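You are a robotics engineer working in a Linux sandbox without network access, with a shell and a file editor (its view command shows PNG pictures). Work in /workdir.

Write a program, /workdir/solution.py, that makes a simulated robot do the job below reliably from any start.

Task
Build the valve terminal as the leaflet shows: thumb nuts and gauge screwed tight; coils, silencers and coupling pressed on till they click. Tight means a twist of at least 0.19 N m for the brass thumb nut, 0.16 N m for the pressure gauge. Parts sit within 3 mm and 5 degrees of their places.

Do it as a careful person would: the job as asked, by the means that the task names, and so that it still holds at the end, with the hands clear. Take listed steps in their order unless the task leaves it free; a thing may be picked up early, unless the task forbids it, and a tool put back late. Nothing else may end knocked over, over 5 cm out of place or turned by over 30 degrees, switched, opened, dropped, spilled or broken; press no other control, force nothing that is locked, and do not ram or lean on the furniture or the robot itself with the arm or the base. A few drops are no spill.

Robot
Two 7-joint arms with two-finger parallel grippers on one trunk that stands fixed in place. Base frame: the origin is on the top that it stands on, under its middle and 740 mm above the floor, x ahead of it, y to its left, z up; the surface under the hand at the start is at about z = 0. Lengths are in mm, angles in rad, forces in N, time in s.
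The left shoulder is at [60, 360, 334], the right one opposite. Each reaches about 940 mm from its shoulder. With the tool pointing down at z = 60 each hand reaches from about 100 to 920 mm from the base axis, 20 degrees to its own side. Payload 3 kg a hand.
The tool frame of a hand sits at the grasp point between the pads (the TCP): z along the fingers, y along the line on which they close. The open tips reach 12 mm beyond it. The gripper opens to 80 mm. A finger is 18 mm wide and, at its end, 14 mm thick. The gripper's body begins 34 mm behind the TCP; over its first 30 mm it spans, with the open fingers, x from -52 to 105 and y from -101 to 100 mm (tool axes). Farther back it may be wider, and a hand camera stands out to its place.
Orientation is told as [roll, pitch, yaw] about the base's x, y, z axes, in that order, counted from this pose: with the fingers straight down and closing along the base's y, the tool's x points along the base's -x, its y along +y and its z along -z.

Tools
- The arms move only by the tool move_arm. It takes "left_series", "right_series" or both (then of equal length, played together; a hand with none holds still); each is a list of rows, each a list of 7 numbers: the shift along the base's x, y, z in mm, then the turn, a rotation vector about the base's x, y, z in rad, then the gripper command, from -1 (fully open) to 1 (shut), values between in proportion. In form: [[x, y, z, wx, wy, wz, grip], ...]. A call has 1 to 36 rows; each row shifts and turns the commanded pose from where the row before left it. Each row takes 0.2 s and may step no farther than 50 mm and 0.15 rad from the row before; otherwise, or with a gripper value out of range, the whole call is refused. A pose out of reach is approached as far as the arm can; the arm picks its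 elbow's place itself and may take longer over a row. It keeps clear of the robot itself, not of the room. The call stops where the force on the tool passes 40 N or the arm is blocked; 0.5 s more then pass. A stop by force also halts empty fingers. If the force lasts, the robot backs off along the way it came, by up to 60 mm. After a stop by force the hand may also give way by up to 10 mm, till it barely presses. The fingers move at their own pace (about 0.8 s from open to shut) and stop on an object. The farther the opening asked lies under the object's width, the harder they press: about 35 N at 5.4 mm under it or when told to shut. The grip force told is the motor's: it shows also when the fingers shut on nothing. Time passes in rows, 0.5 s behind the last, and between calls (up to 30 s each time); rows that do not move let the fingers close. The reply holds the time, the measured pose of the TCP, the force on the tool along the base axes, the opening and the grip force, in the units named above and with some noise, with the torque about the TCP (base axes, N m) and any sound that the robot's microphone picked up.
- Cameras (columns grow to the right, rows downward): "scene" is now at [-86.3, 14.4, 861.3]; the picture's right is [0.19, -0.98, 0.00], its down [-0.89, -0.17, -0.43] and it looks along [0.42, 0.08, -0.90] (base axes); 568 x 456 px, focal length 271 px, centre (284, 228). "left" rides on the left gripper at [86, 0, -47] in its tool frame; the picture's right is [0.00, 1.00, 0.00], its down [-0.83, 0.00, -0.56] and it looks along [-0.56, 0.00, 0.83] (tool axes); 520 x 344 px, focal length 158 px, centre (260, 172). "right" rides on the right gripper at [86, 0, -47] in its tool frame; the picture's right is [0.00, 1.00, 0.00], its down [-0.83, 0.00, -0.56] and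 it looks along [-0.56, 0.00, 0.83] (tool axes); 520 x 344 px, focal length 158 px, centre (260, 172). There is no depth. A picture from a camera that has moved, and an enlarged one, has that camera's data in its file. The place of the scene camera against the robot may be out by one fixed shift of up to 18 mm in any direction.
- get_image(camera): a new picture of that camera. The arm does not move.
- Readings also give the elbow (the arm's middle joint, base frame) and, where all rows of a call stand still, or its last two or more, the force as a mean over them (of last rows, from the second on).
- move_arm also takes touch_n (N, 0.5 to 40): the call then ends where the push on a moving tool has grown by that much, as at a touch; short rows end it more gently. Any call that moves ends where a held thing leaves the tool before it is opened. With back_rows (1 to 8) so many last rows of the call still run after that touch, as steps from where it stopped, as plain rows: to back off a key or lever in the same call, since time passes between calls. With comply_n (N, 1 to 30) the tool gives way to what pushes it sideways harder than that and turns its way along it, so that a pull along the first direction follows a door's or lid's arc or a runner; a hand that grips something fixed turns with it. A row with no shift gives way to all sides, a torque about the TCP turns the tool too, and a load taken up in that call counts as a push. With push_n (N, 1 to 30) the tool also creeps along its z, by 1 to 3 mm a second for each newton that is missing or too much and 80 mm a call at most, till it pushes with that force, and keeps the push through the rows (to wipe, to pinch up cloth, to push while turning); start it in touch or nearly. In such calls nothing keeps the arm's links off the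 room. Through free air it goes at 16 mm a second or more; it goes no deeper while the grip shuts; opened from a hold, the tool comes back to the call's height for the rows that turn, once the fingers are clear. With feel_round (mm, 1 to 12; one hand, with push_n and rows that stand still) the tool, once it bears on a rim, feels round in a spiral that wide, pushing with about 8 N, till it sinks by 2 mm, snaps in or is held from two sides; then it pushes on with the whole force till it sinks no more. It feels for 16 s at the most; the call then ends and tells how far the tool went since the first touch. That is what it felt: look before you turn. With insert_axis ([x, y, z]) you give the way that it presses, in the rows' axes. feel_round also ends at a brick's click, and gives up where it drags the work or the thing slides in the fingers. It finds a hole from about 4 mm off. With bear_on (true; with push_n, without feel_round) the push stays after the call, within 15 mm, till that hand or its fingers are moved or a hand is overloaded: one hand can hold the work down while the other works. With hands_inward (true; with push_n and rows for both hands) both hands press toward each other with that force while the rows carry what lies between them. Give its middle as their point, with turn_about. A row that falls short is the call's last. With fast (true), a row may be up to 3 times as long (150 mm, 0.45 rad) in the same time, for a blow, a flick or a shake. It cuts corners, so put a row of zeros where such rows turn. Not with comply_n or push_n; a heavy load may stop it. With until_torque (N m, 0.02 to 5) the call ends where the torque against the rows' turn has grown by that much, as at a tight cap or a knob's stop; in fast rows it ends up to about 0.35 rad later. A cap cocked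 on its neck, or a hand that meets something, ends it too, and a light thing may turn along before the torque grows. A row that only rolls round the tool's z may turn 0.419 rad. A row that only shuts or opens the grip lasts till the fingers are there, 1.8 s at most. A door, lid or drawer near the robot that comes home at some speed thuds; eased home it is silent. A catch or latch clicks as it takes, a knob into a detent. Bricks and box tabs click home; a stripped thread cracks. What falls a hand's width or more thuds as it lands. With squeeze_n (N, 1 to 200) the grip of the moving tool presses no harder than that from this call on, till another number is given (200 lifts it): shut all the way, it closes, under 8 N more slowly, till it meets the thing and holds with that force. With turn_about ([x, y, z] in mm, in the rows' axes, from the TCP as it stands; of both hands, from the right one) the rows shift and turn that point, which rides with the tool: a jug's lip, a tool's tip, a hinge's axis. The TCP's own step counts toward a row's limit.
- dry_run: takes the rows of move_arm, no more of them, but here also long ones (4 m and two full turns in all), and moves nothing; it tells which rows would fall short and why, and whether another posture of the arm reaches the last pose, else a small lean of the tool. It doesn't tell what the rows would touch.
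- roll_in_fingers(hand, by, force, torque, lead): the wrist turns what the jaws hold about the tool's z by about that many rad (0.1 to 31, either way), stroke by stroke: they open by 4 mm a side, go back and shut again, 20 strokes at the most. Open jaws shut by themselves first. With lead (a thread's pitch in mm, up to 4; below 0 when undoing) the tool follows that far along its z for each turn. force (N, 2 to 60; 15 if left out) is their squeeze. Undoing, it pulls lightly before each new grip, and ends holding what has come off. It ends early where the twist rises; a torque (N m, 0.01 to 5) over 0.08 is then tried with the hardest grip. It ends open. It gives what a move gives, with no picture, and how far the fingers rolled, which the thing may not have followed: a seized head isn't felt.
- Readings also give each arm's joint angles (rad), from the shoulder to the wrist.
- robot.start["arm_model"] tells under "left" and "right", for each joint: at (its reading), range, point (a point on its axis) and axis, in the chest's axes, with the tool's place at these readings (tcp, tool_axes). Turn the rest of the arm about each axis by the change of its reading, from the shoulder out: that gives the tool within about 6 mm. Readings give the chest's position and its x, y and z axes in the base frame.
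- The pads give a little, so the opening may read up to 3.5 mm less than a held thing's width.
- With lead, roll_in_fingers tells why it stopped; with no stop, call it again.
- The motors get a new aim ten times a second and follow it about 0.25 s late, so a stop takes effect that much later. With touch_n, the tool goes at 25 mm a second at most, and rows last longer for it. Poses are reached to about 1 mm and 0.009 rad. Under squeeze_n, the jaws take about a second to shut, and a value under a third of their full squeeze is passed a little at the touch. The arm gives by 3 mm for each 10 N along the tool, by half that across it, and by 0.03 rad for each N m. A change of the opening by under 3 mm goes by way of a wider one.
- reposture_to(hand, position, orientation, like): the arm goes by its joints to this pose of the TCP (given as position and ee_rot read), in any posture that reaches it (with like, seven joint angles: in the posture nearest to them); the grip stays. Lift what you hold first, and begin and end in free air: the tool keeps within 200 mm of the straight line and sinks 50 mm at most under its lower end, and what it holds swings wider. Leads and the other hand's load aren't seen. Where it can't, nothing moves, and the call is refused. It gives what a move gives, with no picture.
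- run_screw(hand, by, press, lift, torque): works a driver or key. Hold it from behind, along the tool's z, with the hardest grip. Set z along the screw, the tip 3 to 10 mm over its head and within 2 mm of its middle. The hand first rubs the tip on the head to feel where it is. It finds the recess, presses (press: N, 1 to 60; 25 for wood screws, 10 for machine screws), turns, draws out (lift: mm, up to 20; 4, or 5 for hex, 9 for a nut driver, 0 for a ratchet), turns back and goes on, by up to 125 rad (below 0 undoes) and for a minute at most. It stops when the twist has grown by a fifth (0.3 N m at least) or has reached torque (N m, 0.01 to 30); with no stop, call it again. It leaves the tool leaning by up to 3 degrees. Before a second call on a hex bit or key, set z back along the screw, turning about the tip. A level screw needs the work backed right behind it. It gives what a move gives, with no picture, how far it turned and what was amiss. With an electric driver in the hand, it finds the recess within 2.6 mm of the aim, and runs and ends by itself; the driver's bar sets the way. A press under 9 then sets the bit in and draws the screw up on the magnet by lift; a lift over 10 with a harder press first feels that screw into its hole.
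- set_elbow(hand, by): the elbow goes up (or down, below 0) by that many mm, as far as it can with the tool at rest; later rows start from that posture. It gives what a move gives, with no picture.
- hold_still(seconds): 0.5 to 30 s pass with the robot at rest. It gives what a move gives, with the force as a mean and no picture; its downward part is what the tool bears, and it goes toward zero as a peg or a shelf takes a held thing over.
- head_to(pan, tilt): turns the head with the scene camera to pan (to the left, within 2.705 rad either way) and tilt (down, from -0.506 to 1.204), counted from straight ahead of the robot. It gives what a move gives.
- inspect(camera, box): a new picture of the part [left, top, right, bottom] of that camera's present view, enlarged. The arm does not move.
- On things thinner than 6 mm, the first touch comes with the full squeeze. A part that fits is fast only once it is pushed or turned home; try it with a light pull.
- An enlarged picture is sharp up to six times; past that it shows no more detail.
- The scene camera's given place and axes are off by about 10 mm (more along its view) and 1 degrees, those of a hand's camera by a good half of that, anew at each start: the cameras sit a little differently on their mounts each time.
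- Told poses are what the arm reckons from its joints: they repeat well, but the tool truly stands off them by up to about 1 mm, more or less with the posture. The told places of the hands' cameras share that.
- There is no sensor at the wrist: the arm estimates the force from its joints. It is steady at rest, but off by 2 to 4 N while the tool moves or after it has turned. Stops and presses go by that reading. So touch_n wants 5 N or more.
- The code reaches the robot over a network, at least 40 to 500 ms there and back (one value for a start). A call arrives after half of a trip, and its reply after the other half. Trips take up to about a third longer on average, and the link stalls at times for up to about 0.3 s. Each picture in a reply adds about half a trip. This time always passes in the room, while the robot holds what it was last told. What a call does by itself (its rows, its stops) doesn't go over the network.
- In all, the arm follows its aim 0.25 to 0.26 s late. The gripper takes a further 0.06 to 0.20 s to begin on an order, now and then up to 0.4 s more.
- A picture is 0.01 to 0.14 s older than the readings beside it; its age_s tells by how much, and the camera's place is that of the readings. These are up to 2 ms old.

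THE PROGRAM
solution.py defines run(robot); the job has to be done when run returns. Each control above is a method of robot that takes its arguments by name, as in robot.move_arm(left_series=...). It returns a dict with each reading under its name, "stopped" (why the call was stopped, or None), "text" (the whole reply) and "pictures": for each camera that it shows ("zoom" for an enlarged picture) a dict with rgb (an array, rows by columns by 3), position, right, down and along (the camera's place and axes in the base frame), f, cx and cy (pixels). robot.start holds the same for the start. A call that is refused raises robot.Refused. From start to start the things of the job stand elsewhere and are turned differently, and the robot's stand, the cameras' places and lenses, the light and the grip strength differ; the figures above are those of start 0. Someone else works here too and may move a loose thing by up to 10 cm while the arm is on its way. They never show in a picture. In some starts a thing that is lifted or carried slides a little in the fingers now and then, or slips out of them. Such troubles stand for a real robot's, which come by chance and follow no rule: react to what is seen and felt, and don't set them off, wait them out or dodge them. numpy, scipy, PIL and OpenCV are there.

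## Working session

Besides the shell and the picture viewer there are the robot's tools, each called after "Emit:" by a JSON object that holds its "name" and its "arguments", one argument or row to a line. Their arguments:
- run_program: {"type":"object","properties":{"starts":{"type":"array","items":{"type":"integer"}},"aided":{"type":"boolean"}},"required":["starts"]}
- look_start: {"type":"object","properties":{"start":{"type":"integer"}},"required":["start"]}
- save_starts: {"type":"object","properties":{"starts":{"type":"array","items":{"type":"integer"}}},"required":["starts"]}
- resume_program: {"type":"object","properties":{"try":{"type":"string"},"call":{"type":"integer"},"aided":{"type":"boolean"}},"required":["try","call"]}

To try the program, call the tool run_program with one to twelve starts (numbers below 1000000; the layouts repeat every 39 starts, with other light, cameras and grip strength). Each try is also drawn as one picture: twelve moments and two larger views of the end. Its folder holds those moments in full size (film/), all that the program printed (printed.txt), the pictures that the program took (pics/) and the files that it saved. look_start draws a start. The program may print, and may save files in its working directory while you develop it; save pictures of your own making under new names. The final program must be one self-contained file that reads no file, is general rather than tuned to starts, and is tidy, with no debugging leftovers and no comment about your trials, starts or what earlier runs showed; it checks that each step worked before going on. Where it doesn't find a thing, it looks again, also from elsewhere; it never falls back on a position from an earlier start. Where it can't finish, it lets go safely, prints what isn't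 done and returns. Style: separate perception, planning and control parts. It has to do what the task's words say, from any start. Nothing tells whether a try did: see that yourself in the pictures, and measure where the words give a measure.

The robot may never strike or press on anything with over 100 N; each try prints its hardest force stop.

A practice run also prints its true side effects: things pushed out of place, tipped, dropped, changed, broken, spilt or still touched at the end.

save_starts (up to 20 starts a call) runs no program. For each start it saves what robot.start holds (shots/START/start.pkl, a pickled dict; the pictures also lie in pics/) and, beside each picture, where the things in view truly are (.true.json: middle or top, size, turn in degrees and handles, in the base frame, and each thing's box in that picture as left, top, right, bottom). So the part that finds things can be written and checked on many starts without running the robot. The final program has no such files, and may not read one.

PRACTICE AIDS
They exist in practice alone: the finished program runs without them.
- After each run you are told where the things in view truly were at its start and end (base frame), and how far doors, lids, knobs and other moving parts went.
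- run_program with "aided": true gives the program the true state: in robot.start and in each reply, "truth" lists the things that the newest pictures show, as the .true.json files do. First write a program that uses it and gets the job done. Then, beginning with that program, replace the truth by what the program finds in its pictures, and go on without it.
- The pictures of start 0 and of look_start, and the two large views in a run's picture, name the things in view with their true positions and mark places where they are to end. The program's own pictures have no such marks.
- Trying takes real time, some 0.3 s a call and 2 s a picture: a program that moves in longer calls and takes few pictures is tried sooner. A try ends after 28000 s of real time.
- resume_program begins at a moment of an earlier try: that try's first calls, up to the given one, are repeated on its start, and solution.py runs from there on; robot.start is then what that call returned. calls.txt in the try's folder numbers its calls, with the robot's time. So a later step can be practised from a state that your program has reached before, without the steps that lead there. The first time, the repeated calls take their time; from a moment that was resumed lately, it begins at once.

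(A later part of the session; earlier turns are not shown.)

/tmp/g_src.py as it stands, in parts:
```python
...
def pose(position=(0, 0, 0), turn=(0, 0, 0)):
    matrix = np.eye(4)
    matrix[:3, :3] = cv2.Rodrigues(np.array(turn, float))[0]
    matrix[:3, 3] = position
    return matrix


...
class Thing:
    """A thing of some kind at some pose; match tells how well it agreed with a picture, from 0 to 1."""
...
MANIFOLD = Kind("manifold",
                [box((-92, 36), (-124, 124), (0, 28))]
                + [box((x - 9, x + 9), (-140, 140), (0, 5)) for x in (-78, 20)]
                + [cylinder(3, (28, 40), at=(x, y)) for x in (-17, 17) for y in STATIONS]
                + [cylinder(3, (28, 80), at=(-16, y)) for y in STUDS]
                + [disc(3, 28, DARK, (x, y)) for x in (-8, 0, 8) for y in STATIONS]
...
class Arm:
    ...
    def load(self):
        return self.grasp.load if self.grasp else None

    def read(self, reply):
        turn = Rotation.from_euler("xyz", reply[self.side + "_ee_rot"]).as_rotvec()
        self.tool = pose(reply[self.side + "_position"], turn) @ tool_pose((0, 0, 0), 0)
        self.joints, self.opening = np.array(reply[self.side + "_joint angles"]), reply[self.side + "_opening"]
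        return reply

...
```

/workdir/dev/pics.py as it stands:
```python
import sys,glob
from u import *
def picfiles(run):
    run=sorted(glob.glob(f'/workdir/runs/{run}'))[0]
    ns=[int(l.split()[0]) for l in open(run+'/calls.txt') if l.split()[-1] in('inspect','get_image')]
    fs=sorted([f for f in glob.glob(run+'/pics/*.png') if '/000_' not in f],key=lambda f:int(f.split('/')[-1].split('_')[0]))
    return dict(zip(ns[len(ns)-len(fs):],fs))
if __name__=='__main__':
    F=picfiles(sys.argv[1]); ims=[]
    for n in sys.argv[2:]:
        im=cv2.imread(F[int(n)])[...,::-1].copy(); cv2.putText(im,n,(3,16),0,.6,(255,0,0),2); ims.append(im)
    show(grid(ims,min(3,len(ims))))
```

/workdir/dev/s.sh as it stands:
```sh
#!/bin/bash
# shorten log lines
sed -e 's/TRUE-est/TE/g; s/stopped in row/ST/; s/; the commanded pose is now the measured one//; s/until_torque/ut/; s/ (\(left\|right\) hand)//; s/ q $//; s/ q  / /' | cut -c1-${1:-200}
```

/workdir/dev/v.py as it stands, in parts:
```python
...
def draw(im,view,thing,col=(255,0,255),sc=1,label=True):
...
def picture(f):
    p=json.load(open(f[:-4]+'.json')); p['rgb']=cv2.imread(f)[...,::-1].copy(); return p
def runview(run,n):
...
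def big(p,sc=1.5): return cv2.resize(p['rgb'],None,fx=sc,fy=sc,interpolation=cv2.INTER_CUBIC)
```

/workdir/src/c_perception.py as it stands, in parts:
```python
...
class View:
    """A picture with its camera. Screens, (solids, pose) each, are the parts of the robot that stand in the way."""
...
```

Emit:
{"name": "run_program", "arguments": {
  "starts": [0,3,6,9,14,15],
  "aided": true
}}

```text
start 0: the program ran to its end; ended at 227 s after 196 calls; force stops 0; side effects: none; picture: runs/018_start0/film.png
truly, at the start (base frame, mm): seal plate middle [280.0, 303.0, 12.0], turned -83.0 degrees; solenoid valve middle [216.0, 9.0, 26.0], turned -21.0 degrees; seal plate middle [274.0, 363.0, 12.0], turned -96.0 degrees; solenoid valve middle [423.0, 148.0, 26.0], turned 143.0 degrees; seal plate middle [277.0, 408.0, 12.0], turned -88.0 degrees; blanking block middle [547.0, 404.0, 14.0], turned -99.0 degrees; seal plate middle [284.0, 463.0, 12.0], turned -87.0 degrees; solenoid valve middle [398.0, 501.0, 26.0], turned -82.0 degrees; clamp bar middle [555.0, -171.0, 4.0], turned 27.0 degrees; brass thumb nut middle [461.0, 31.0, 8.0], turned -10.0 degrees; brass thumb nut middle [379.0, -118.0, 8.0], turned 164.0 degrees; valve coil middle [467.0, 251.0, 14.0], turned -45.0 degrees; valve coil middle [190.0, 92.0, 14.0], turned 84.0 degrees; valve coil middle [398.0, 354.0, 14.0], turned -144.0 degrees; pressure gauge middle [150.0, -127.0, 17.0], turned 122.0 degrees; silencer middle [95.0, -226.0, 23.0], turned 143.0 degrees
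truly, at the end (base frame, mm): seal plate middle [355.0, 166.0, 30.0], turned 90.0 degrees; solenoid valve middle [216.0, 9.0, 26.0], turned -21.0 degrees; seal plate middle [274.0, 363.0, 12.0], turned -96.0 degrees; solenoid valve middle [423.0, 148.0, 26.0], turned 143.0 degrees; seal plate middle [277.0, 408.0, 12.0], turned -88.0 degrees; blanking block middle [547.0, 404.0, 14.0], turned -99.0 degrees; seal plate middle [284.0, 463.0, 12.0], turned -87.0 degrees; solenoid valve middle [398.0, 501.0, 26.0], turned -82.0 degrees; clamp bar middle [555.0, -171.0, 4.0], turned 27.0 degrees; brass thumb nut middle [461.0, 31.0, 8.0], turned -10.0 degrees; brass thumb nut middle [379.0, -118.0, 8.0], turned 164.0 degrees; valve coil middle [467.0, 251.0, 14.0], turned -45.0 degrees; valve coil middle [190.0, 92.0, 14.0], turned 84.0 degrees; valve coil middle [398.0, 354.0, 14.0], turned -144.0 degrees; pressure gauge middle [150.0, -127.0, 17.0], turned 122.0 degrees; silencer middle [95.0, -226.0, 23.0], turned 143.0 degrees
"solution.py", line 2020, in run
    try: (globals().get('experiment') or _run)(robot)
         ~~~~~~~~~~~~~~~~~~~~~~~~~~~~~~~~~~~~~^^^^^^^
  File "solution.py", line 2026, in experiment
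    j=Job(robot); j.prepare(); j.build()
                               ~~~~~~~^^
  File "solution.py", line 1905, in build
    self.persist(self.put_on, step)
    ~~~~~~~~~~~~^^^^^^^^^^^^^^^^^^^
  File "solution.py", line 2010, in _p
    return _persist(s, action, *a)
  File "solution.py", line 1898, in persist
    raise LookupError("too many attempts have failed")
LookupError: too many attempts have failed

start 3: the program ran to its end; ended at 1324 s after 852 calls; force stops 1, the hardest at 40 N; side effects: none; picture: runs/018_start3/film.png
truly, at the start (base frame, mm): seal plate middle [276.0, 94.0, 12.0], turned -94.0 degrees; solenoid valve middle [249.0, 331.0, 26.0], turned 75.0 degrees; seal plate middle [275.0, 157.0, 12.0], turned -86.0 degrees; solenoid valve middle [189.0, 201.0, 26.0], turned 71.0 degrees; seal plate middle [281.0, 216.0, 12.0], turned -80.0 degrees; blanking block middle [497.0, 328.0, 14.0], turned 34.0 degrees; seal plate middle [275.0, 265.0, 12.0], turned -93.0 degrees; solenoid valve middle [413.0, 206.0, 26.0], turned 177.0 degrees; clamp bar middle [498.0, 35.0, 4.0], turned -97.0 degrees; brass thumb nut middle [444.0, -507.0, 8.0], turned -170.0 degrees; brass thumb nut middle [378.0, -321.0, 8.0], turned -84.0 degrees; valve coil middle [485.0, -164.0, 14.0], turned -63.0 degrees; valve coil middle [180.0, -35.0, 14.0], turned -132.0 degrees; valve coil middle [408.0, 96.0, 14.0], turned -10.0 degrees; pressure gauge middle [170.0, -98.0, 17.0], turned 105.0 degrees; silencer middle [483.0, -215.0, 23.0], turned 45.0 degrees
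truly, at the end (base frame, mm): blanking block middle [355.0, -122.0, 46.0], turned -90.0 degrees; solenoid valve middle [355.0, -78.0, 57.0], turned -90.0 degrees; clamp bar middle [339.0, -101.0, 64.0], turned -90.0 degrees; brass thumb nut middle [339.0, 8.0, 75.0], turned -160.0 degrees; valve coil middle [369.0, -34.0, 74.0], turned -18.0 degrees; valve coil middle [369.0, -78.0, 74.0], turned 65.0 degrees; silencer middle [287.0, -10.0, 39.0], turned 68.0 degrees
^^^
  File "solution.py", line 1492, in swing
    self.follow(tools)
    ~~~~~~~~~~~^^^^^^^
  File "solution.py", line 1412, in follow
    reply = self.play(chunk, **options)
  File "solution.py", line 1402, in play
    reply = self.read(self.robot.move_arm(**{self.side + "_series": self.rows(tools, openings)}, **options))
                      ~~~~~~~~~~~~~~~~~~~^^^^^^^^^^^^^^^^^^^^^^^^^^^^^^^^^^^^^^^^^^^^^^^^^^^^^^^^^^^^^^^^^^
  File "solution.py", line 1950, in g
    if s.t > s.limit: raise SystemError('dev limit')
                      ^^^^^^^^^^^^^^^^^^^^^^^^^^^^^^
SystemError: dev limit

start 6: the program ran to its end; ended at 545 s after 344 calls; force stops 1, the hardest at 40 N; side effects: none; picture: runs/018_start6/film.png
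truly, at the start (base frame, mm): seal plate middle [280.0, -2.0, 12.0], turned -90.0 degrees; solenoid valve middle [404.0, 60.0, 26.0], turned 101.0 degrees; seal plate middle [276.0, 66.0, 12.0], turned -99.0 degrees; solenoid valve middle [100.0, -46.0, 26.0], turned 53.0 degrees; seal plate middle [287.0, 115.0, 12.0], turned -87.0 degrees; blanking block middle [141.0, 230.0, 14.0], turned 52.0 degrees; seal plate middle [274.0, 166.0, 12.0], turned -88.0 degrees; solenoid valve middle [394.0, 135.0, 26.0], turned 97.0 degrees; clamp bar middle [432.0, -148.0, 4.0], turned -80.0 degrees; brass thumb nut middle [216.0, -238.0, 8.0], turned -97.0 degrees; brass thumb nut middle [379.0, -381.0, 8.0], turned 100.0 degrees; valve coil middle [299.0, 236.0, 14.0], turned 109.0 degrees; valve coil middle [238.0, -186.0, 14.0], turned -90.0 degrees; valve coil middle [541.0, 138.0, 14.0], turned -2.0 degrees; pressure gauge middle [597.0, -430.0, 17.0], turned 19.0 degrees; silencer middle [333.0, -361.0, 23.0], turned -62.0 degrees
truly, at the end (base frame, mm): solenoid valve middle [355.0, -134.0, 58.0], turned -91.0 degrees; seal plate middle [355.0, -178.0, 30.0], turned 90.0 degrees; solenoid valve middle [100.0, -46.0, 26.0], turned 53.0 degrees; seal plate middle [355.0, -222.0, 30.0], turned -89.0 degrees; solenoid valve middle [355.0, -178.0, 58.0], turned -90.0 degrees; clamp bar middle [432.0, -148.0, 4.0], turned -80.0 degrees; brass thumb nut middle [216.0, -238.0, 8.0], turned -97.0 degrees; brass thumb nut middle [379.0, -381.0, 8.0], turned 100.0 degrees; valve coil middle [541.0, 138.0, 14.0], turned -2.0 degrees; pressure gauge middle [597.0, -430.0, 17.0], turned 19.0 degrees; silencer middle [333.0, -361.0, 23.0], turned -62.0 degrees; hose coupling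 middle [219.0, -381.0, 17.0], turned 171.0 degrees; valve leaflet middle [617.0, -141.0, 133.0], turned -88.0 degrees
^^^
  File "solution.py", line 1492, in swing
    self.follow(tools)
    ~~~~~~~~~~~^^^^^^^
  File "solution.py", line 1412, in follow
    reply = self.play(chunk, **options)
  File "solution.py", line 1402, in play
    reply = self.read(self.robot.move_arm(**{self.side + "_series": self.rows(tools, openings)}, **options))
                      ~~~~~~~~~~~~~~~~~~~^^^^^^^^^^^^^^^^^^^^^^^^^^^^^^^^^^^^^^^^^^^^^^^^^^^^^^^^^^^^^^^^^^
  File "solution.py", line 1950, in g
    if s.t > s.limit: raise SystemError('dev limit')
                      ^^^^^^^^^^^^^^^^^^^^^^^^^^^^^^
SystemError: dev limit

start 9: the program ran to its end; ended at 186 s after 148 calls; force stops 0; side effects: none; picture: runs/018_start9/film.png
truly, at the start (base frame, mm): seal plate middle [284.0, 250.0, 12.0], turned -97.0 degrees; solenoid valve middle [182.0, 68.0, 26.0], turned 161.0 degrees; seal plate middle [280.0, 310.0, 12.0], turned -75.0 degrees; solenoid valve middle [449.0, 412.0, 26.0], turned 95.0 degrees; seal plate middle [280.0, 360.0, 12.0], turned -90.0 degrees; blanking block middle [204.0, 302.0, 14.0], turned 36.0 degrees; seal plate middle [280.0, 416.0, 12.0], turned -90.0 degrees; solenoid valve middle [194.0, 186.0, 26.0], turned -99.0 degrees; clamp bar middle [390.0, -258.0, 4.0], turned -72.0 degrees; brass thumb nut middle [456.0, 226.0, 8.0], turned 42.0 degrees; brass thumb nut middle [169.0, -271.0, 8.0], turned -135.0 degrees; valve coil middle [384.0, 463.0, 14.0], turned -128.0 degrees; valve coil middle [424.0, 348.0, 14.0], turned -82.0 degrees; pressure gauge middle [123.0, -67.0, 17.0], turned -16.0 degrees; silencer middle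 [422.0, -87.0, 9.0], turned 91.0 degrees; silencer middle [485.0, -89.0, 23.0], turned -144.0 degrees
truly, at the end (base frame, mm): seal plate middle [284.0, 250.0, 12.0], turned -97.0 degrees; solenoid valve middle [182.0, 68.0, 26.0], turned 161.0 degrees; seal plate middle [280.0, 310.0, 12.0], turned -75.0 degrees; solenoid valve middle [449.0, 412.0, 26.0], turned 95.0 degrees; seal plate middle [280.0, 360.0, 12.0], turned -90.0 degrees; blanking block middle [204.0, 302.0, 14.0], turned 36.0 degrees; seal plate middle [280.0, 416.0, 12.0], turned -90.0 degrees; solenoid valve middle [194.0, 186.0, 26.0], turned -99.0 degrees; clamp bar middle [390.0, -258.0, 4.0], turned -72.0 degrees; brass thumb nut middle [456.0, 226.0, 8.0], turned 42.0 degrees; brass thumb nut middle [169.0, -271.0, 8.0], turned -135.0 degrees; valve coil middle [384.0, 463.0, 14.0], turned -128.0 degrees; valve coil middle [424.0, 348.0, 14.0], turned -82.0 degrees; pressure gauge middle [123.0, -67.0, 17.0], turned -16.0 degrees; silencer middle [422.0, -87.0, 9.0], turned 91.0 degrees
"solution.py", line 2020, in run
    try: (globals().get('experiment') or _run)(robot)
         ~~~~~~~~~~~~~~~~~~~~~~~~~~~~~~~~~~~~~^^^^^^^
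  File "solution.py", line 2026, in experiment
    j=Job(robot); j.prepare(); j.build()
                               ~~~~~~~^^
  File "solution.py", line 1905, in build
    self.persist(self.put_on, step)
    ~~~~~~~~~~~~^^^^^^^^^^^^^^^^^^^
  File "solution.py", line 2010, in _p
    return _persist(s, action, *a)
  File "solution.py", line 1898, in persist
    raise LookupError("too many attempts have failed")
LookupError: too many attempts have failed

start 14: the program ran to its end; ended at 399 s after 228 calls; force stops 1, the hardest at 40 N; side effects: none; picture: runs/018_start14/film.png
truly, at the start (base frame, mm): seal plate middle [277.0, -199.0, 12.0], turned -86.0 degrees; solenoid valve middle [135.0, -106.0, 26.0], turned 73.0 degrees; seal plate middle [279.0, -141.0, 12.0], turned -90.0 degrees; solenoid valve middle [400.0, -21.0, 26.0], turned 59.0 degrees; seal plate middle [285.0, -89.0, 12.0], turned -83.0 degrees; blanking block middle [119.0, -182.0, 14.0], turned -175.0 degrees; seal plate middle [280.0, -34.0, 12.0], turned -90.0 degrees; solenoid valve middle [451.0, -198.0, 26.0], turned 136.0 degrees; clamp bar middle [506.0, -705.0, 4.0], turned -166.0 degrees; brass thumb nut middle [208.0, -448.0, 8.0], turned -44.0 degrees; valve coil middle [456.0, -426.0, 14.0], turned 95.0 degrees; valve coil middle [372.0, -211.0, 14.0], turned 146.0 degrees; valve coil middle [211.0, -247.0, 14.0], turned -83.0 degrees; silencer middle [464.0, -277.0, 23.0], turned -146.0 degrees; hose coupling middle [440.0, -481.0, 17.0], turned 84.0 degrees; cylinder cap middle [430.0, 115.0, 7.0], turned -90.0 degrees
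truly, at the end (base frame, mm): seal plate middle [489.0, -63.0, 2.0], turned 135.0 degrees; solenoid valve middle [135.0, -106.0, 26.0], turned 73.0 degrees; seal plate middle [355.0, -334.0, 30.0], turned -90.0 degrees; solenoid valve middle [400.0, -21.0, 26.0], turned 59.0 degrees; seal plate middle [487.0, 33.0, 2.0], turned -135.0 degrees; blanking block middle [119.0, -182.0, 14.0], turned -175.0 degrees; seal plate middle [280.0, -34.0, 12.0], turned -90.0 degrees; solenoid valve middle [451.0, -197.0, 26.0], turned 136.0 degrees; clamp bar middle [506.0, -705.0, 4.0], turned -166.0 degrees; brass thumb nut middle [208.0, -448.0, 8.0], turned -44.0 degrees; valve coil middle [456.0, -426.0, 14.0], turned 95.0 degrees; valve coil middle [372.0, -211.0, 14.0], turned 146.0 degrees; valve coil middle [211.0, -247.0, 14.0], turned -83.0 degrees; silencer middle [440.0, -304.0, 9.0], turned 66.0 degrees; hose coupling middle [440.0, -481.0, 17.0], turned 84.0 degrees; cylinder cap middle [430.0, 115.0, 7.0], turned -90.0 degrees
e
    self.follow(between(self.aim, goal, 30))
    ~~~~~~~~~~~^^^^^^^^^^^^^^^^^^^^^^^^^^^^^
  File "solution.py", line 1412, in follow
    reply = self.play(chunk, **options)
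  File "solution.py", line 1402, in play
    reply = self.read(self.robot.move_arm(**{self.side + "_series": self.rows(tools, openings)}, **options))
                      ~~~~~~~~~~~~~~~~~~~^^^^^^^^^^^^^^^^^^^^^^^^^^^^^^^^^^^^^^^^^^^^^^^^^^^^^^^^^^^^^^^^^^
  File "solution.py", line 1950, in g
    if s.t > s.limit: raise SystemError('dev limit')
                      ^^^^^^^^^^^^^^^^^^^^^^^^^^^^^^
SystemError: dev limit

start 15: the program ran to its end; ended at 6 s after 4 calls; force stops 1, the hardest at 40 N; side effects: none; picture: runs/018_start15/film.png
truly, at the start (base frame, mm): seal plate middle [179.0, 42.0, 12.0], turned -104.0 degrees; solenoid valve middle [293.0, 41.0, 26.0], turned -79.0 degrees; seal plate middle [178.0, 102.0, 12.0], turned -81.0 degrees; solenoid valve middle [378.0, -99.0, 26.0], turned -18.0 degrees; seal plate middle [188.0, 171.0, 12.0], turned -88.0 degrees; blanking block middle [37.0, 189.0, 14.0], turned 38.0 degrees; seal plate middle [180.0, 216.0, 12.0], turned -90.0 degrees; solenoid valve middle [368.0, 299.0, 26.0], turned -71.0 degrees; clamp bar middle [450.0, -387.0, 4.0], turned 172.0 degrees; brass thumb nut middle [141.0, -135.0, 8.0], turned -156.0 degrees; brass thumb nut middle [233.0, -330.0, 8.0], turned 135.0 degrees; valve coil middle [357.0, -10.0, 14.0], turned 85.0 degrees; valve coil middle [370.0, -197.0, 14.0], turned 89.0 degrees; valve coil middle [332.0, 107.0, 14.0], turned -97.0 degrees; silencer middle [278.0, -450.0, 23.0], turned -143.0 degrees; silencer middle [301.0, -264.0, 23.0], turned -132.0 degrees
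truly, at the end (base frame, mm): seal plate middle [179.0, 42.0, 12.0], turned -104.0 degrees; solenoid valve middle [293.0, 41.0, 26.0], turned -79.0 degrees; seal plate middle [178.0, 102.0, 12.0], turned -81.0 degrees; solenoid valve middle [378.0, -99.0, 26.0], turned -18.0 degrees; seal plate middle [188.0, 171.0, 12.0], turned -88.0 degrees; blanking block middle [37.0, 189.0, 14.0], turned 38.0 degrees; seal plate middle [180.0, 216.0, 12.0], turned -90.0 degrees; solenoid valve middle [368.0, 299.0, 26.0], turned -71.0 degrees; clamp bar middle [450.0, -387.0, 4.0], turned 172.0 degrees; brass thumb nut middle [141.0, -135.0, 8.0], turned -156.0 degrees; brass thumb nut middle [233.0, -330.0, 8.0], turned 135.0 degrees; valve coil middle [357.0, -10.0, 14.0], turned 85.0 degrees; valve coil middle [370.0, -197.0, 14.0], turned 89.0 degrees; valve coil middle [332.0, 107.0, 14.0], turned -97.0 degrees; silencer middle [278.0, -450.0, 23.0], turned -143.0 degrees; valve leaflet middle [526.0, -107.0, 133.0], turned -93.0 degrees
]))
    ~~~~~~~~~~^^^^^^^^^^^^^^^^^^^^^^^^^^^^^^^^^^
  File "solution.py", line 1512, in travel
    if self.swing(goal, room, then):
       ~~~~~~~~~~^^^^^^^^^^^^^^^^^^
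  File "solution.py", line 1492, in swing
    self.follow(tools)
    ~~~~~~~~~~~^^^^^^^
  File "solution.py", line 1415, in follow
    raise Mishap(f"the {self.side} arm stopped short: {reply['stopped'] or 'out of reach'}")
<run_path>.Mishap: the left arm stopped short: stopped in row 5 (left hand): the force on the tool passed its limit at 40 N (the readings are from after the stop); the commanded pose is now the measured one
```

```bash
cd /workdir; cat runs/018_start15/out.txt | dev/s.sh 260 | head -5; python - <<'EOF'
import pickle
for s in range(20):
    d=pickle.load(open(f'shots/{s}/start.pkl','rb')); print(s,d['left_position'],d['right_position'])
EOF
```

```text
  #1 dry ok
  #2 t5  {right: 21} [-246.0, -702.2, 319.7] [0.0, 0.002, -2.302] F [-2.9, -2.8, 2.7] T 0.01 o 80.0 q [-1.5, -0.4, -0.8, 2.4, -0.3, 1.1, 0.2]
  #3 dry ok
  #4 t6  {left: 36} [646.4, 125.9, 363.0] [0.004, 0.002, 0.14] F [-1.9, -1.2, -1.5] T 0.01 o 80.0 q [0.4, 0.2, 0.0, 1.7, -0.0, 1.2, 0.5] ST 5: the force on the tool passed its limit at 40 N (the readings are from after the stop)
Traceback (most recent call last):
0 [529.1, 413.3, 273.1] [542.4, -116.9, 289.6]
1 [470.8, 253.6, 290.8] [624.8, -303.4, 280.1]
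2 [514.8, 433.3, 313.6] [558.9, -57.8, 339.5]
3 [496.4, 243.7, 320.0] [540.4, -266.6, 335.3]
4 [525.1, 73.2, 359.4] [502.7, -420.3, 302.9]
5 [542.1, 407.3, 278.2] [664.9, -161.8, 344.6]
6 [509.2, 67.0, 331.4] [447.6, -335.6, 323.5]
7 [500.8, 169.3, 348.3] [531.1, -312.3, 372.6]
8 [639.7, 230.3, 348.1] [491.2, -234.5, 351.5]
9 [475.0, 474.7, 280.6] [526.7, 0.0, 305.8]
10 [532.4, -87.5, 346.8] [393.2, -555.1, 381.6]
11 [512.6, 192.3, 284.5] [615.4, -313.1, 328.5]
12 [620.7, -52.8, 307.4] [349.1, -396.9, 371.7]
13 [613.8, 237.8, 320.9] [543.8, -331.7, 366.7]
14 [629.3, -34.0, 274.1] [384.9, -491.4, 314.7]
15 [606.2, 19.4, 365.6] [421.1, -507.2, 363.1]
16 [527.5, 187.9, 352.9] [656.7, -203.1, 305.6]
17 [631.4, 193.1, 347.6] [623.0, -285.1, 295.9]
18 [472.6, 468.1, 337.1] [517.7, -27.3, 289.5]
19 [516.6, -104.5, 338.8] [326.7, -462.3, 319.7]
```

View /workdir/runs/018_start15/film.png

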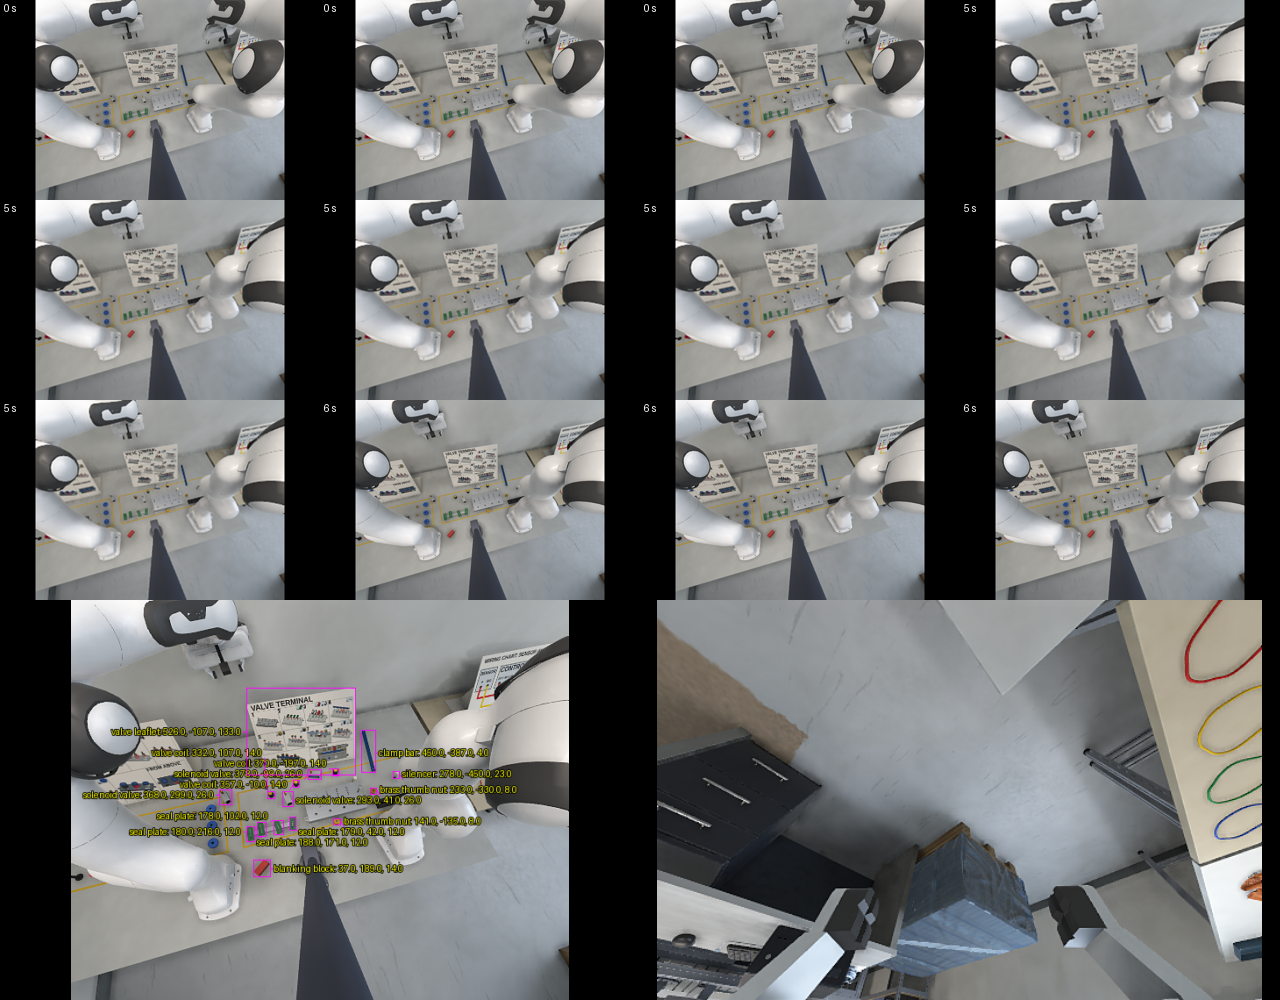

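```bash
cd /workdir && grep -n -m3 "^==" runs/018_start9/out.txt; sed -n '/^== put_on 0/,$p' runs/018_start9/out.txt | dev/s.sh 330 | head -40
```

```text
76:== put_on 0 seal plate call 59 t75
== put_on 0 seal plate call 59 t75
plan: seal plate of 3: right cost 3.0 plate(283.6,249.7,10.0 y172.9 t0.0 m0.87) [283.6,249.7,19.5 h83 l0] w56 o74 c0.0 
  #60 dry ok
  #61 t91  {right: 36} [443.6, -513.3, 206.9] [0.002, 0.0, -0.248] F [-2.2, -2.4, 0.6] T -0.13 o 74.1 q [-0.2, -0.2, -0.2, 2.7, -0.1, 0.7, -0.1]
  #62 t97  {right: 30} [283.0, 250.5, 114.1] [0.0, 0.003, 1.452] F [1.9, 0.0, 0.7] T -0.42 o 74.1 q [0.9, 0.6, 0.4, 1.8, -0.3, 0.8, -0.0]
  #63 inspect right [112, 47, 371, 218]
take_stock: plate(281.3,254.2,10.0 y170.6 t0.0 m0.86) plate(278.5,313.0,10.0 y-168.1 t0.0 m0.87) block(200.9,309.7,0.0 y-55.8 t0.0 m0.96) cpu1.6
plan: seal plate of 1: right cost 1.5 plate(281.3,254.2,10.0 y170.6 t0.0 m0.86) [281.3,254.2,19.5 h81 l0] w56 o74 c0.0 
  #64 t100  {right: 4} [281.1, 254.5, 34.3] [0.002, -0.002, 1.419] F [1.8, -1.7, 0.6] T -0.3 o 74.1
  #65 inspect right [156, 141, 351, 271]
fit[fetch]: plate(281.3,254.2,10.0 y170.6 t0.0 m0.86) -> plate(285.1,259.0,10.0 y169.8 t0.0 m0.78)  TE [-1.1 -9.   0. ] y-97.0 t0
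trying again: the seal plate is not where it was seen
  #66 t102  {right: 6} [281.5, 254.2, 114.0] [0.002, -0.002, 1.419] F [1.9, -0.3, 0.5] T -0.28 o 74.1
plan: seal plate of 3: right cost 2.0 plate(281.3,254.2,10.0 y170.6 t0.0 m0.86) [281.3,254.2,19.5 h-99 l0] w56 o74 c0.0 
  #67 dry ok
  #68 t108  {right: 23} [281.6, 254.4, 113.7] [0.0, 0.002, -1.728] F [2.3, -1.2, 1.6] T -0.4 o 74.1 q [0.5, 0.9, 0.9, 1.8, -0.8, 0.9, -2.9]
  #69 inspect right [106, 44, 373, 220]
take_stock: plate(287.8,245.0,10.0 y171.0 t0.0 m0.84) plate(285.2,305.6,10.0 y-165.8 t0.0 m0.75) block(208.5,299.6,0.0 y124.6 t0.0 m0.75) cpu1.5
plan: seal plate of 1: right cost 2.1 plate(287.8,245.0,10.0 y171.0 t0.0 m0.84) [287.8,245.0,19.5 h-99 l0] w56 o74 c0.0 
  #70 t111  {right: 4} [288.0, 245.5, 34.2] [0.0, 0.0, -1.723] F [0.3, -1.3, 0.2] T -0.36 o 74.1
  #71 inspect right [157, 143, 351, 271]
fit[fetch]: plate(287.8,245.0,10.0 y171.0 t0.0 m0.84) -> plate(283.7,240.3,10.0 y169.7 t0.0 m0.80)  TE [0.3 9.7 0. ] y-97.0 t0
trying again: the seal plate is not where it was seen
  #72 t113  {right: 6} [287.4, 245.2, 113.8] [0.0, 0.0, -1.723] F [1.0, -1.3, 1.1] T -0.41 o 74.1
plan: seal plate of 3: right cost 2.7 plate(279.2,360.7,10.0 y-179.9 t0.0 m0.88) [279.2,360.7,19.5 h90 l0] w56 o74 c0.0 
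  #73 dry right hand would fall short: row 19, 20, 21, 22 (row 19: the arm would meet the other arm; short by 3.0 mm and 0.07 rad; another posture of the arm reaches the last pose)
  #74 dry right hand would fall short: row 21, 22 (row 21: the arm would meet the other arm; short by 7.0 mm and 0.07 rad; another posture of the arm reaches the last pose)
  #75 dry right hand would fall short: row 10, 11, 12, 13, 14, 15 (row 10: the arm would meet the other arm; short by 5.0 mm and 0.14 rad; another posture of the arm reaches the last pose)
  #76 dry right hand would fall short: row 22 (row 22: the arm would meet the other arm; short by 26.0 mm and 0.14 rad; another posture of the arm reaches the last pose)
  #77 dry ok
  #78 t117  {right: 9} [269.4, -66.5, 169.6] [0.004, 0.007, -1.979] F [-0.4, -0.8, 1.1] T -0.46 o 74.1 q [-1.2, 0.5, 2.0, 2.8, -0.8, 0.7, -2.8]
  #79 t121 reposture_to {hand: right, position: [269.41, -67.17, 169.0], orientation: [0.0, -0.0, 1.25], like: [1.06, -0.25, -0.12, 2.84, -0.06, 0.55, -0.26]} [269.8, -67.7, 168.6] [-0.003, 0.0, 1.248] F [1.7, -0.1, 0.8] T -0.36 o 74.1 q [1.0, -0.3, -0.1, 2.8, -0.0, 0.5, -0.3]
  #80 dry right hand would fall short: row 11, 12 (row 11: the arm would meet the other arm; short by 10.0 mm and 0.0 rad; another posture of the arm reaches the last pose)
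  #81 dry right hand would fall short: row 16, 17 (row 16: the arm would meet the other arm; short by 10.0 mm and 0.0 rad; another posture of the arm reaches the last pose)
  #82 dry right hand would fall short: row 15, 17 (row 15: the arm would meet the other arm; short by 8.0 mm and 0.0 rad; another posture of the arm reaches the last pose)
  #83 dry right hand would fall short: row 21, 22 (row 21: the arm would meet the other arm; short by 10.0 mm and 0.0 rad; another posture of the arm reaches the last pose)
  #84 t124 reposture_to {hand: right, position: [269.41, -67.17, 169.0], orientation: [0.0, -0.0, 1.25], like: [0.55, -0.27, 0.44, 2.84, 0.22, 0.56, -0.45]} [269.9, -67.5, 168.8] [-0.002, 0.0, 1.25] F [1.7, -2.2, 0.1] T -0.33 o 74.1 q [0.6, -0.3, 0.4, 2.8, 0.2, 0.6, -0.4]
  #85 dry right hand would fall short: row 11, 12 (row 11: the arm would meet the other arm; short by 8.0 mm and 0.0 rad; another posture of the arm reaches the last pose)
  #86 dry right hand would fall short: row 16, 17 (row 16: the arm would meet the other arm; short by 10.0 mm and 0.0 rad; another posture of the arm reaches the last pose)
  #87 dry right hand would fall short: row 15, 17 (row 15: the arm would meet the other arm; short by 9.0 mm and 0.017 rad; another posture of the arm reaches the last pose)
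```

```bash
cd /workdir && for s in 0 3 6 9 14; do echo "--- $s"; grep -E "^(trying|looking)" runs/018_start$s/out.txt | dev/s.sh 150 | uniq -c; done
```

```text
--- 0
      4 trying again: the right arm finds no way to [274. 363. 114.]
      4 trying again: the left arm finds no way to [274. 363. 114.]
      1 trying again: the left arm finds no way to [274. 364. 117.]
      1 trying again: the left arm finds no way to [274. 360. 118.]
      2 trying again: the left arm finds no way to [277. 406. 114.]
--- 3
      1 trying again: the right arm finds no way to [249. 333. 132.]
--- 6
      1 trying again: the left arm stopped short: out of reach
--- 9
      2 trying again: the seal plate is not where it was seen
      1 trying again: the right arm finds no way to [279. 361. 114.]
      1 trying again: the seal plate is not where it was seen
      1 trying again: the right arm finds no way to [279. 361. 114.]
      1 trying again: the seal plate is not where it was seen
      2 trying again: the left arm finds no way to [287. 245. 114.]
      2 trying again: the left arm finds no way to [279. 361. 114.]
      2 trying again: the left arm finds no way to [287. 245. 114.]
--- 14
      2 trying again: the right arm finds no way to [ 354. -379.  114.]
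      2 trying again: the right arm finds no way to [ 354. -379.  115.]
      1 trying again: the left arm stopped short: out of reach
      1 looking about: the left arm stopped short: ST 2: the arm was blocked
      1 looking about: the left arm stopped short: ST 2: the arm was blocked (arm near the other arm)
      1 trying again: the right arm stopped short: ST 9: the held thing left the tool
      1 trying again: the seal plate is not where it was seen
```

```bash
cd /workdir && for s in 0 3 6 9 14; do echo "--- $s"; grep -E "^(calibrate|find_leaf)" runs/018_start$s/out.txt; done; grep -E "^(find_man|calib)" runs/018_start9/out.txt
```

```text
--- 0
calibrate: [ -3.181 -10.08   -9.959  -0.002   0.008   0.009] [354.926 101.133] 0.0013 agree 4.82/5 
calibrate: [ 2.325 -2.601  0.9    0.005  0.002  0.001] [355.3    99.906] 0.0008 agree 4.77/5 
calibrate: [  8.97  -29.863   0.89   -0.045  -0.01    0.004] [354.926 101.133] 0.0013 agree 0.96/8 
find_leaflet: leaflet(534.5,121.9,0.0 y0.4 t62.0 m0.77) cpu0.7
--- 3
calibrate: [-2.292 -0.451  2.951 -0.007 -0.    -0.004] [355.302 -99.108] 0.0011 agree 4.75/5 
calibrate: [ 5.376 -0.692  3.284 -0.004 -0.001  0.001] [354.659 -99.219] 0.0004 agree 4.79/5 
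calibrate: [-20.423  -9.023  17.617  -0.009   0.01    0.014] [355.302 -99.108] 0.0011 agree 1.89/6 
find_leaflet: leaflet(557.8,-72.3,0.0 y-1.1 t62.0 m0.78) cpu0.7
--- 6
calibrate: [ 4.554  1.451 -5.645 -0.003  0.004 -0.007] [ 354.154 -199.52 ] -0.0017 agree 4.96/5 
calibrate: [-6.061 -0.235 -6.586  0.004  0.008  0.006] [ 354.154 -199.782] 0.0008 agree 4.33/5 
calibrate: [-21.032  -3.716  28.672  -0.005   0.017   0.004] [ 354.154 -199.52 ] -0.0017 agree 1.08/8 cpu0.6
find_leaflet: leaflet(521.0,-142.6,0.0 y1.9 t62.0 m0.82) cpu1.0
--- 9
calibrate: [ 0.388 -5.704  7.618 -0.005  0.004  0.004] [354.883  49.184] 0.0025 agree 4.72/5 
calibrate: [ 1.94  16.737 20.073  0.041  0.015  0.037] [349.279  53.801] -0.0376 agree 2.02/5 
calibrate: [ 28.172 -10.942   0.779  -0.017  -0.025   0.003] [354.883  49.184] 0.0025 agree 1.84/6 cpu0.5
find_leaflet: leaflet(554.8,73.5,0.0 y-2.1 t62.0 m0.74) cpu0.8
--- 14
calibrate: [ 0.545  3.443 -3.735  0.    -0.009 -0.015] [ 353.92  -401.367] 0.0012 agree 4.89/5 
calibrate: [-15.962   1.399  11.557  -0.006   0.009  -0.021] [ 351.314 -406.883] 0.0187 agree 1.70/4 
calibrate: [ 8.289 10.49   8.563 -0.004 -0.003  0.003] [ 353.92  -401.367] 0.0012 agree 1.60/6 
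find_leaflet: leaflet(568.1,-350.4,0.0 y2.4 t62.0 m0.84) cpu1.1
find_manifold: manifold(361.2,53.8,0.0 y1.7 t0.0 m1.00) cpu0.7
find_manifold: manifold(353.3,43.1,0.0 y0.0 t0.0 m0.99) 
find_manifold: manifold(349.5,41.8,0.0 y0.0 t0.0 m0.88) 
find_manifold: manifold(350.8,43.1,0.0 y0.0 t0.0 m0.84) 
find_manifold: manifold(362.0,51.8,0.0 y0.0 t0.0 m0.99) 
find_manifold: manifold(358.3,48.1,0.0 y1.7 t0.0 m1.00) 
calibrate: [ 0.388 -5.704  7.618 -0.005  0.004  0.004] [354.883  49.184] 0.0025 agree 4.72/5 
find_manifold: manifold(349.1,38.9,0.0 y0.1 t0.0 m0.98) 
find_manifold: manifold(340.3,45.2,0.0 y0.1 t0.0 m0.52) 
find_manifold: manifold(342.8,40.2,0.0 y-1.6 t0.0 m0.51) 
find_manifold: manifold(355.3,40.2,0.0 y-1.6 t0.0 m0.64) 
find_manifold: manifold(349.1,40.2,0.0 y0.1 t0.0 m0.97) 
calibrate: [ 1.94  16.737 20.073  0.041  0.015  0.037] [349.279  53.801] -0.0376 agree 2.02/5 
calibrate: [ 28.172 -10.942   0.779  -0.017  -0.025   0.003] [354.883  49.184] 0.0025 agree 1.84/6 cpu0.5
```

```bash
cd /workdir && cat dev/v.py; for s in 9 14; do grep -E "inspect (left|right)|^find_man|^calib" runs/018_start$s/out.txt | head -24 | tr '\n' ';' | sed 's/find_manifold: manifold//g; s/\[[0-9, ]*\]//g'; echo; done
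```

```text
import sys,time,glob
from u import load,show,grid,cam,pickle
for f in sorted(glob.glob('/workdir/src/[a-f]_*.py')): exec(compile(open(f).read(),f,'exec'))
def draw(im,view,thing,col=(255,0,255),sc=1,label=True):
    eye=carried(inv(thing.pose),view.pose[:3,3])
    P=carried(inv(view.pose)@thing.pose,expected_edges(thing.kind,eye,.05)[0]) if thing.kind is not CLUTTER else carried(inv(view.pose),thing.points()[::5])
    P=P[P[:,2]>1]
    if not len(P): return
    uv=(view.centre+view.focal*P[:,:2]/P[:,2:]+.5)*sc-.5
    for u,v in np.round(uv).astype(int):
        if 0<=u<im.shape[1] and 0<=v<im.shape[0]: im[v,u]=col
    if label: cv2.putText(im,f'{thing.kind.name.split()[-1]} {thing.match:.2f}'+(f' t{thing.tilt():.1f}' if thing.tilt()>.1 else ''),(int(uv[:,0].min()),int(uv[:,1].max())+10),0,.38,(255,0,0),1,cv2.LINE_AA)
def desc(t): return f'{t.kind.name.split()[-1]}({t.middle[0]:.1f},{t.middle[1]:.1f},{t.middle[2]:.1f} y{np.degrees(bearing(t.pose[:3,0])):.1f} t{np.degrees(t.tilt()):.1f} m{t.match:.2f})'
PAL=np.array([(170,170,170),(0,0,0),(255,220,0),(0,200,0),(255,0,0),(0,80,255)],float)
def cls(sh): return np.einsum('k...,kc->...c',sh,PAL).astype(np.uint8)
import json,re
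from pics import picfiles
def picture(f):
    p=json.load(open(f[:-4]+'.json')); p['rgb']=cv2.imread(f)[...,::-1].copy(); return p
def runview(run,n):
    "view, picture, tool of the hand picture with that call number"
    L=open(glob.glob(f'/workdir/runs/{run}')[0]+'/out.txt').read().split('\n'); cal={}; last={}; side=None
    for l in L:
        m=re.match(r'  #(\d+) t.*?(left|right).*?\} (\[.*?\]) (\[.*?\]) F .* o ([\d.]+)',l)
        if m: last[m[2]]=(eval(m[3]),eval(m[4]),float(m[5])); side=m[2]
        if l.startswith('calibrate') and side not in cal:
            e=np.array(l.split('[')[1].split(']')[0].split(),float); cal[side]=pose(e[:3],e[3:])
        if l.startswith(f'  #{n} inspect'):
            side=l.split()[2]; P,E,o=last[side]; T=pose(P,Rotation.from_euler('xyz',E).as_rotvec())@tool_pose((0,0,0),0)
            p=picture(picfiles(run)[n]); return View(p,cal[side],[(fingers(o)+HAND_BODY[:1],T)]),p,T
def big(p,sc=1.5): return cv2.resize(p['rgb'],None,fx=sc,fy=sc,interpolation=cv2.INTER_CUBIC)
(361.2,53.8,0.0 y1.7 t0.0 m1.00) cpu0.7;  #18 inspect left ;(353.3,43.1,0.0 y0.0 t0.0 m0.99) ;  #21 inspect left ;(349.5,41.8,0.0 y0.0 t0.0 m0.88) ;  #24 inspect left ;(350.8,43.1,0.0 y0.0 t0.0 m0.84) ;  #27 inspect left ;(362.0,51.8,0.0 y0.0 t0.0 m0.99) ;  #30 inspect left ;(358.3,48.1,0.0 y1.7 t0.0 m1.00) ;calibrate: [ 0.388 -5.704  7.618 -0.005  0.004  0.004] [354.883  49.184] 0.0025 agree 4.72/5 ;  #36 inspect right ;(349.1,38.9,0.0 y0.1 t0.0 m0.98) ;  #39 inspect right ;(340.3,45.2,0.0 y0.1 t0.0 m0.52) ;  #42 inspect right ;(342.8,40.2,0.0 y-1.6 t0.0 m0.51) ;  #45 inspect right ;(355.3,40.2,0.0 y-1.6 t0.0 m0.64) ;  #48 inspect right ;(349.1,40.2,0.0 y0.1 t0.0 m0.97) ;calibrate: [ 1.94  16.737 20.073  0.041  0.015  0.037] [349.279  53.801] -0.0376 agree 2.02/5 ;calibrate: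 [ 28.172 -10.942   0.779  -0.017  -0.025   0.003] [354.883  49.184] 0.0025 agree 1.84/6 cpu0.5;
(372.5,-403.8,0.0 y-1.7 t0.0 m0.81) cpu0.9;  #18 inspect right ;(352.0,-394.0,0.0 y0.0 t0.0 m0.98) ;  #21 inspect right ;(357.0,-394.0,0.0 y0.0 t0.0 m1.00) ;  #24 inspect right ;(353.3,-399.0,0.0 y-1.7 t0.0 m0.98) ;  #27 inspect right ;(352.0,-404.0,0.0 y0.0 t0.0 m1.00) ;  #30 inspect right ;(352.0,-400.3,0.0 y-1.7 t0.0 m1.00) ;calibrate: [ 0.545  3.443 -3.735  0.    -0.009 -0.015] [ 353.92  -401.367] 0.0012 agree 4.89/5 ;  #36 inspect left ;(362.0,-406.5,0.0 y0.1 t0.0 m0.98) ;  #39 inspect left ;(359.5,-412.7,0.0 y-1.6 t0.0 m0.44) ;  #42 inspect left ;(358.3,-407.7,0.0 y0.1 t0.0 m0.94) ;  #45 inspect left ;(353.3,-397.7,0.0 y0.1 t0.0 m0.61) ;calibrate: [-15.962   1.399  11.557  -0.006   0.009  -0.021] [ 351.314 -406.883] 0.0187 agree 1.70/4 ;calibrate: [ 8.289 10.49   8.563 -0.004 -0.003  0.003] [ 353.92  -401.367] 0.0012 agree 1.60/6 ;  #62 inspect left ;  #64 inspect left ;
```

```bash
cd /workdir/dev && cat > t13.py <<'EOF'
exec(open('v.py').read())
ims=[]
for run,ns,M in (('018_start9',(36,39,42,45,48),pose((354.9,49.2,0))),('018_start14',(36,39,42,45),pose((353.9,-401.4,0)))):
    for n in ns[:4]:
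        v,p,T=runview(run,n) if 0 else (None,picture(picfiles(run)[n]),None)
        v=View(p,np.eye(4),[]); im=big(p,1); draw(im,v,Thing(MANIFOLD,M)); ims.append(im)
cv2.imwrite('m.png',np.vstack([np.hstack(ims[k:k+2]) for k in range(0,8,2)])[...,::-1])
EOF
python t13.py
```

```text
(no output)
```

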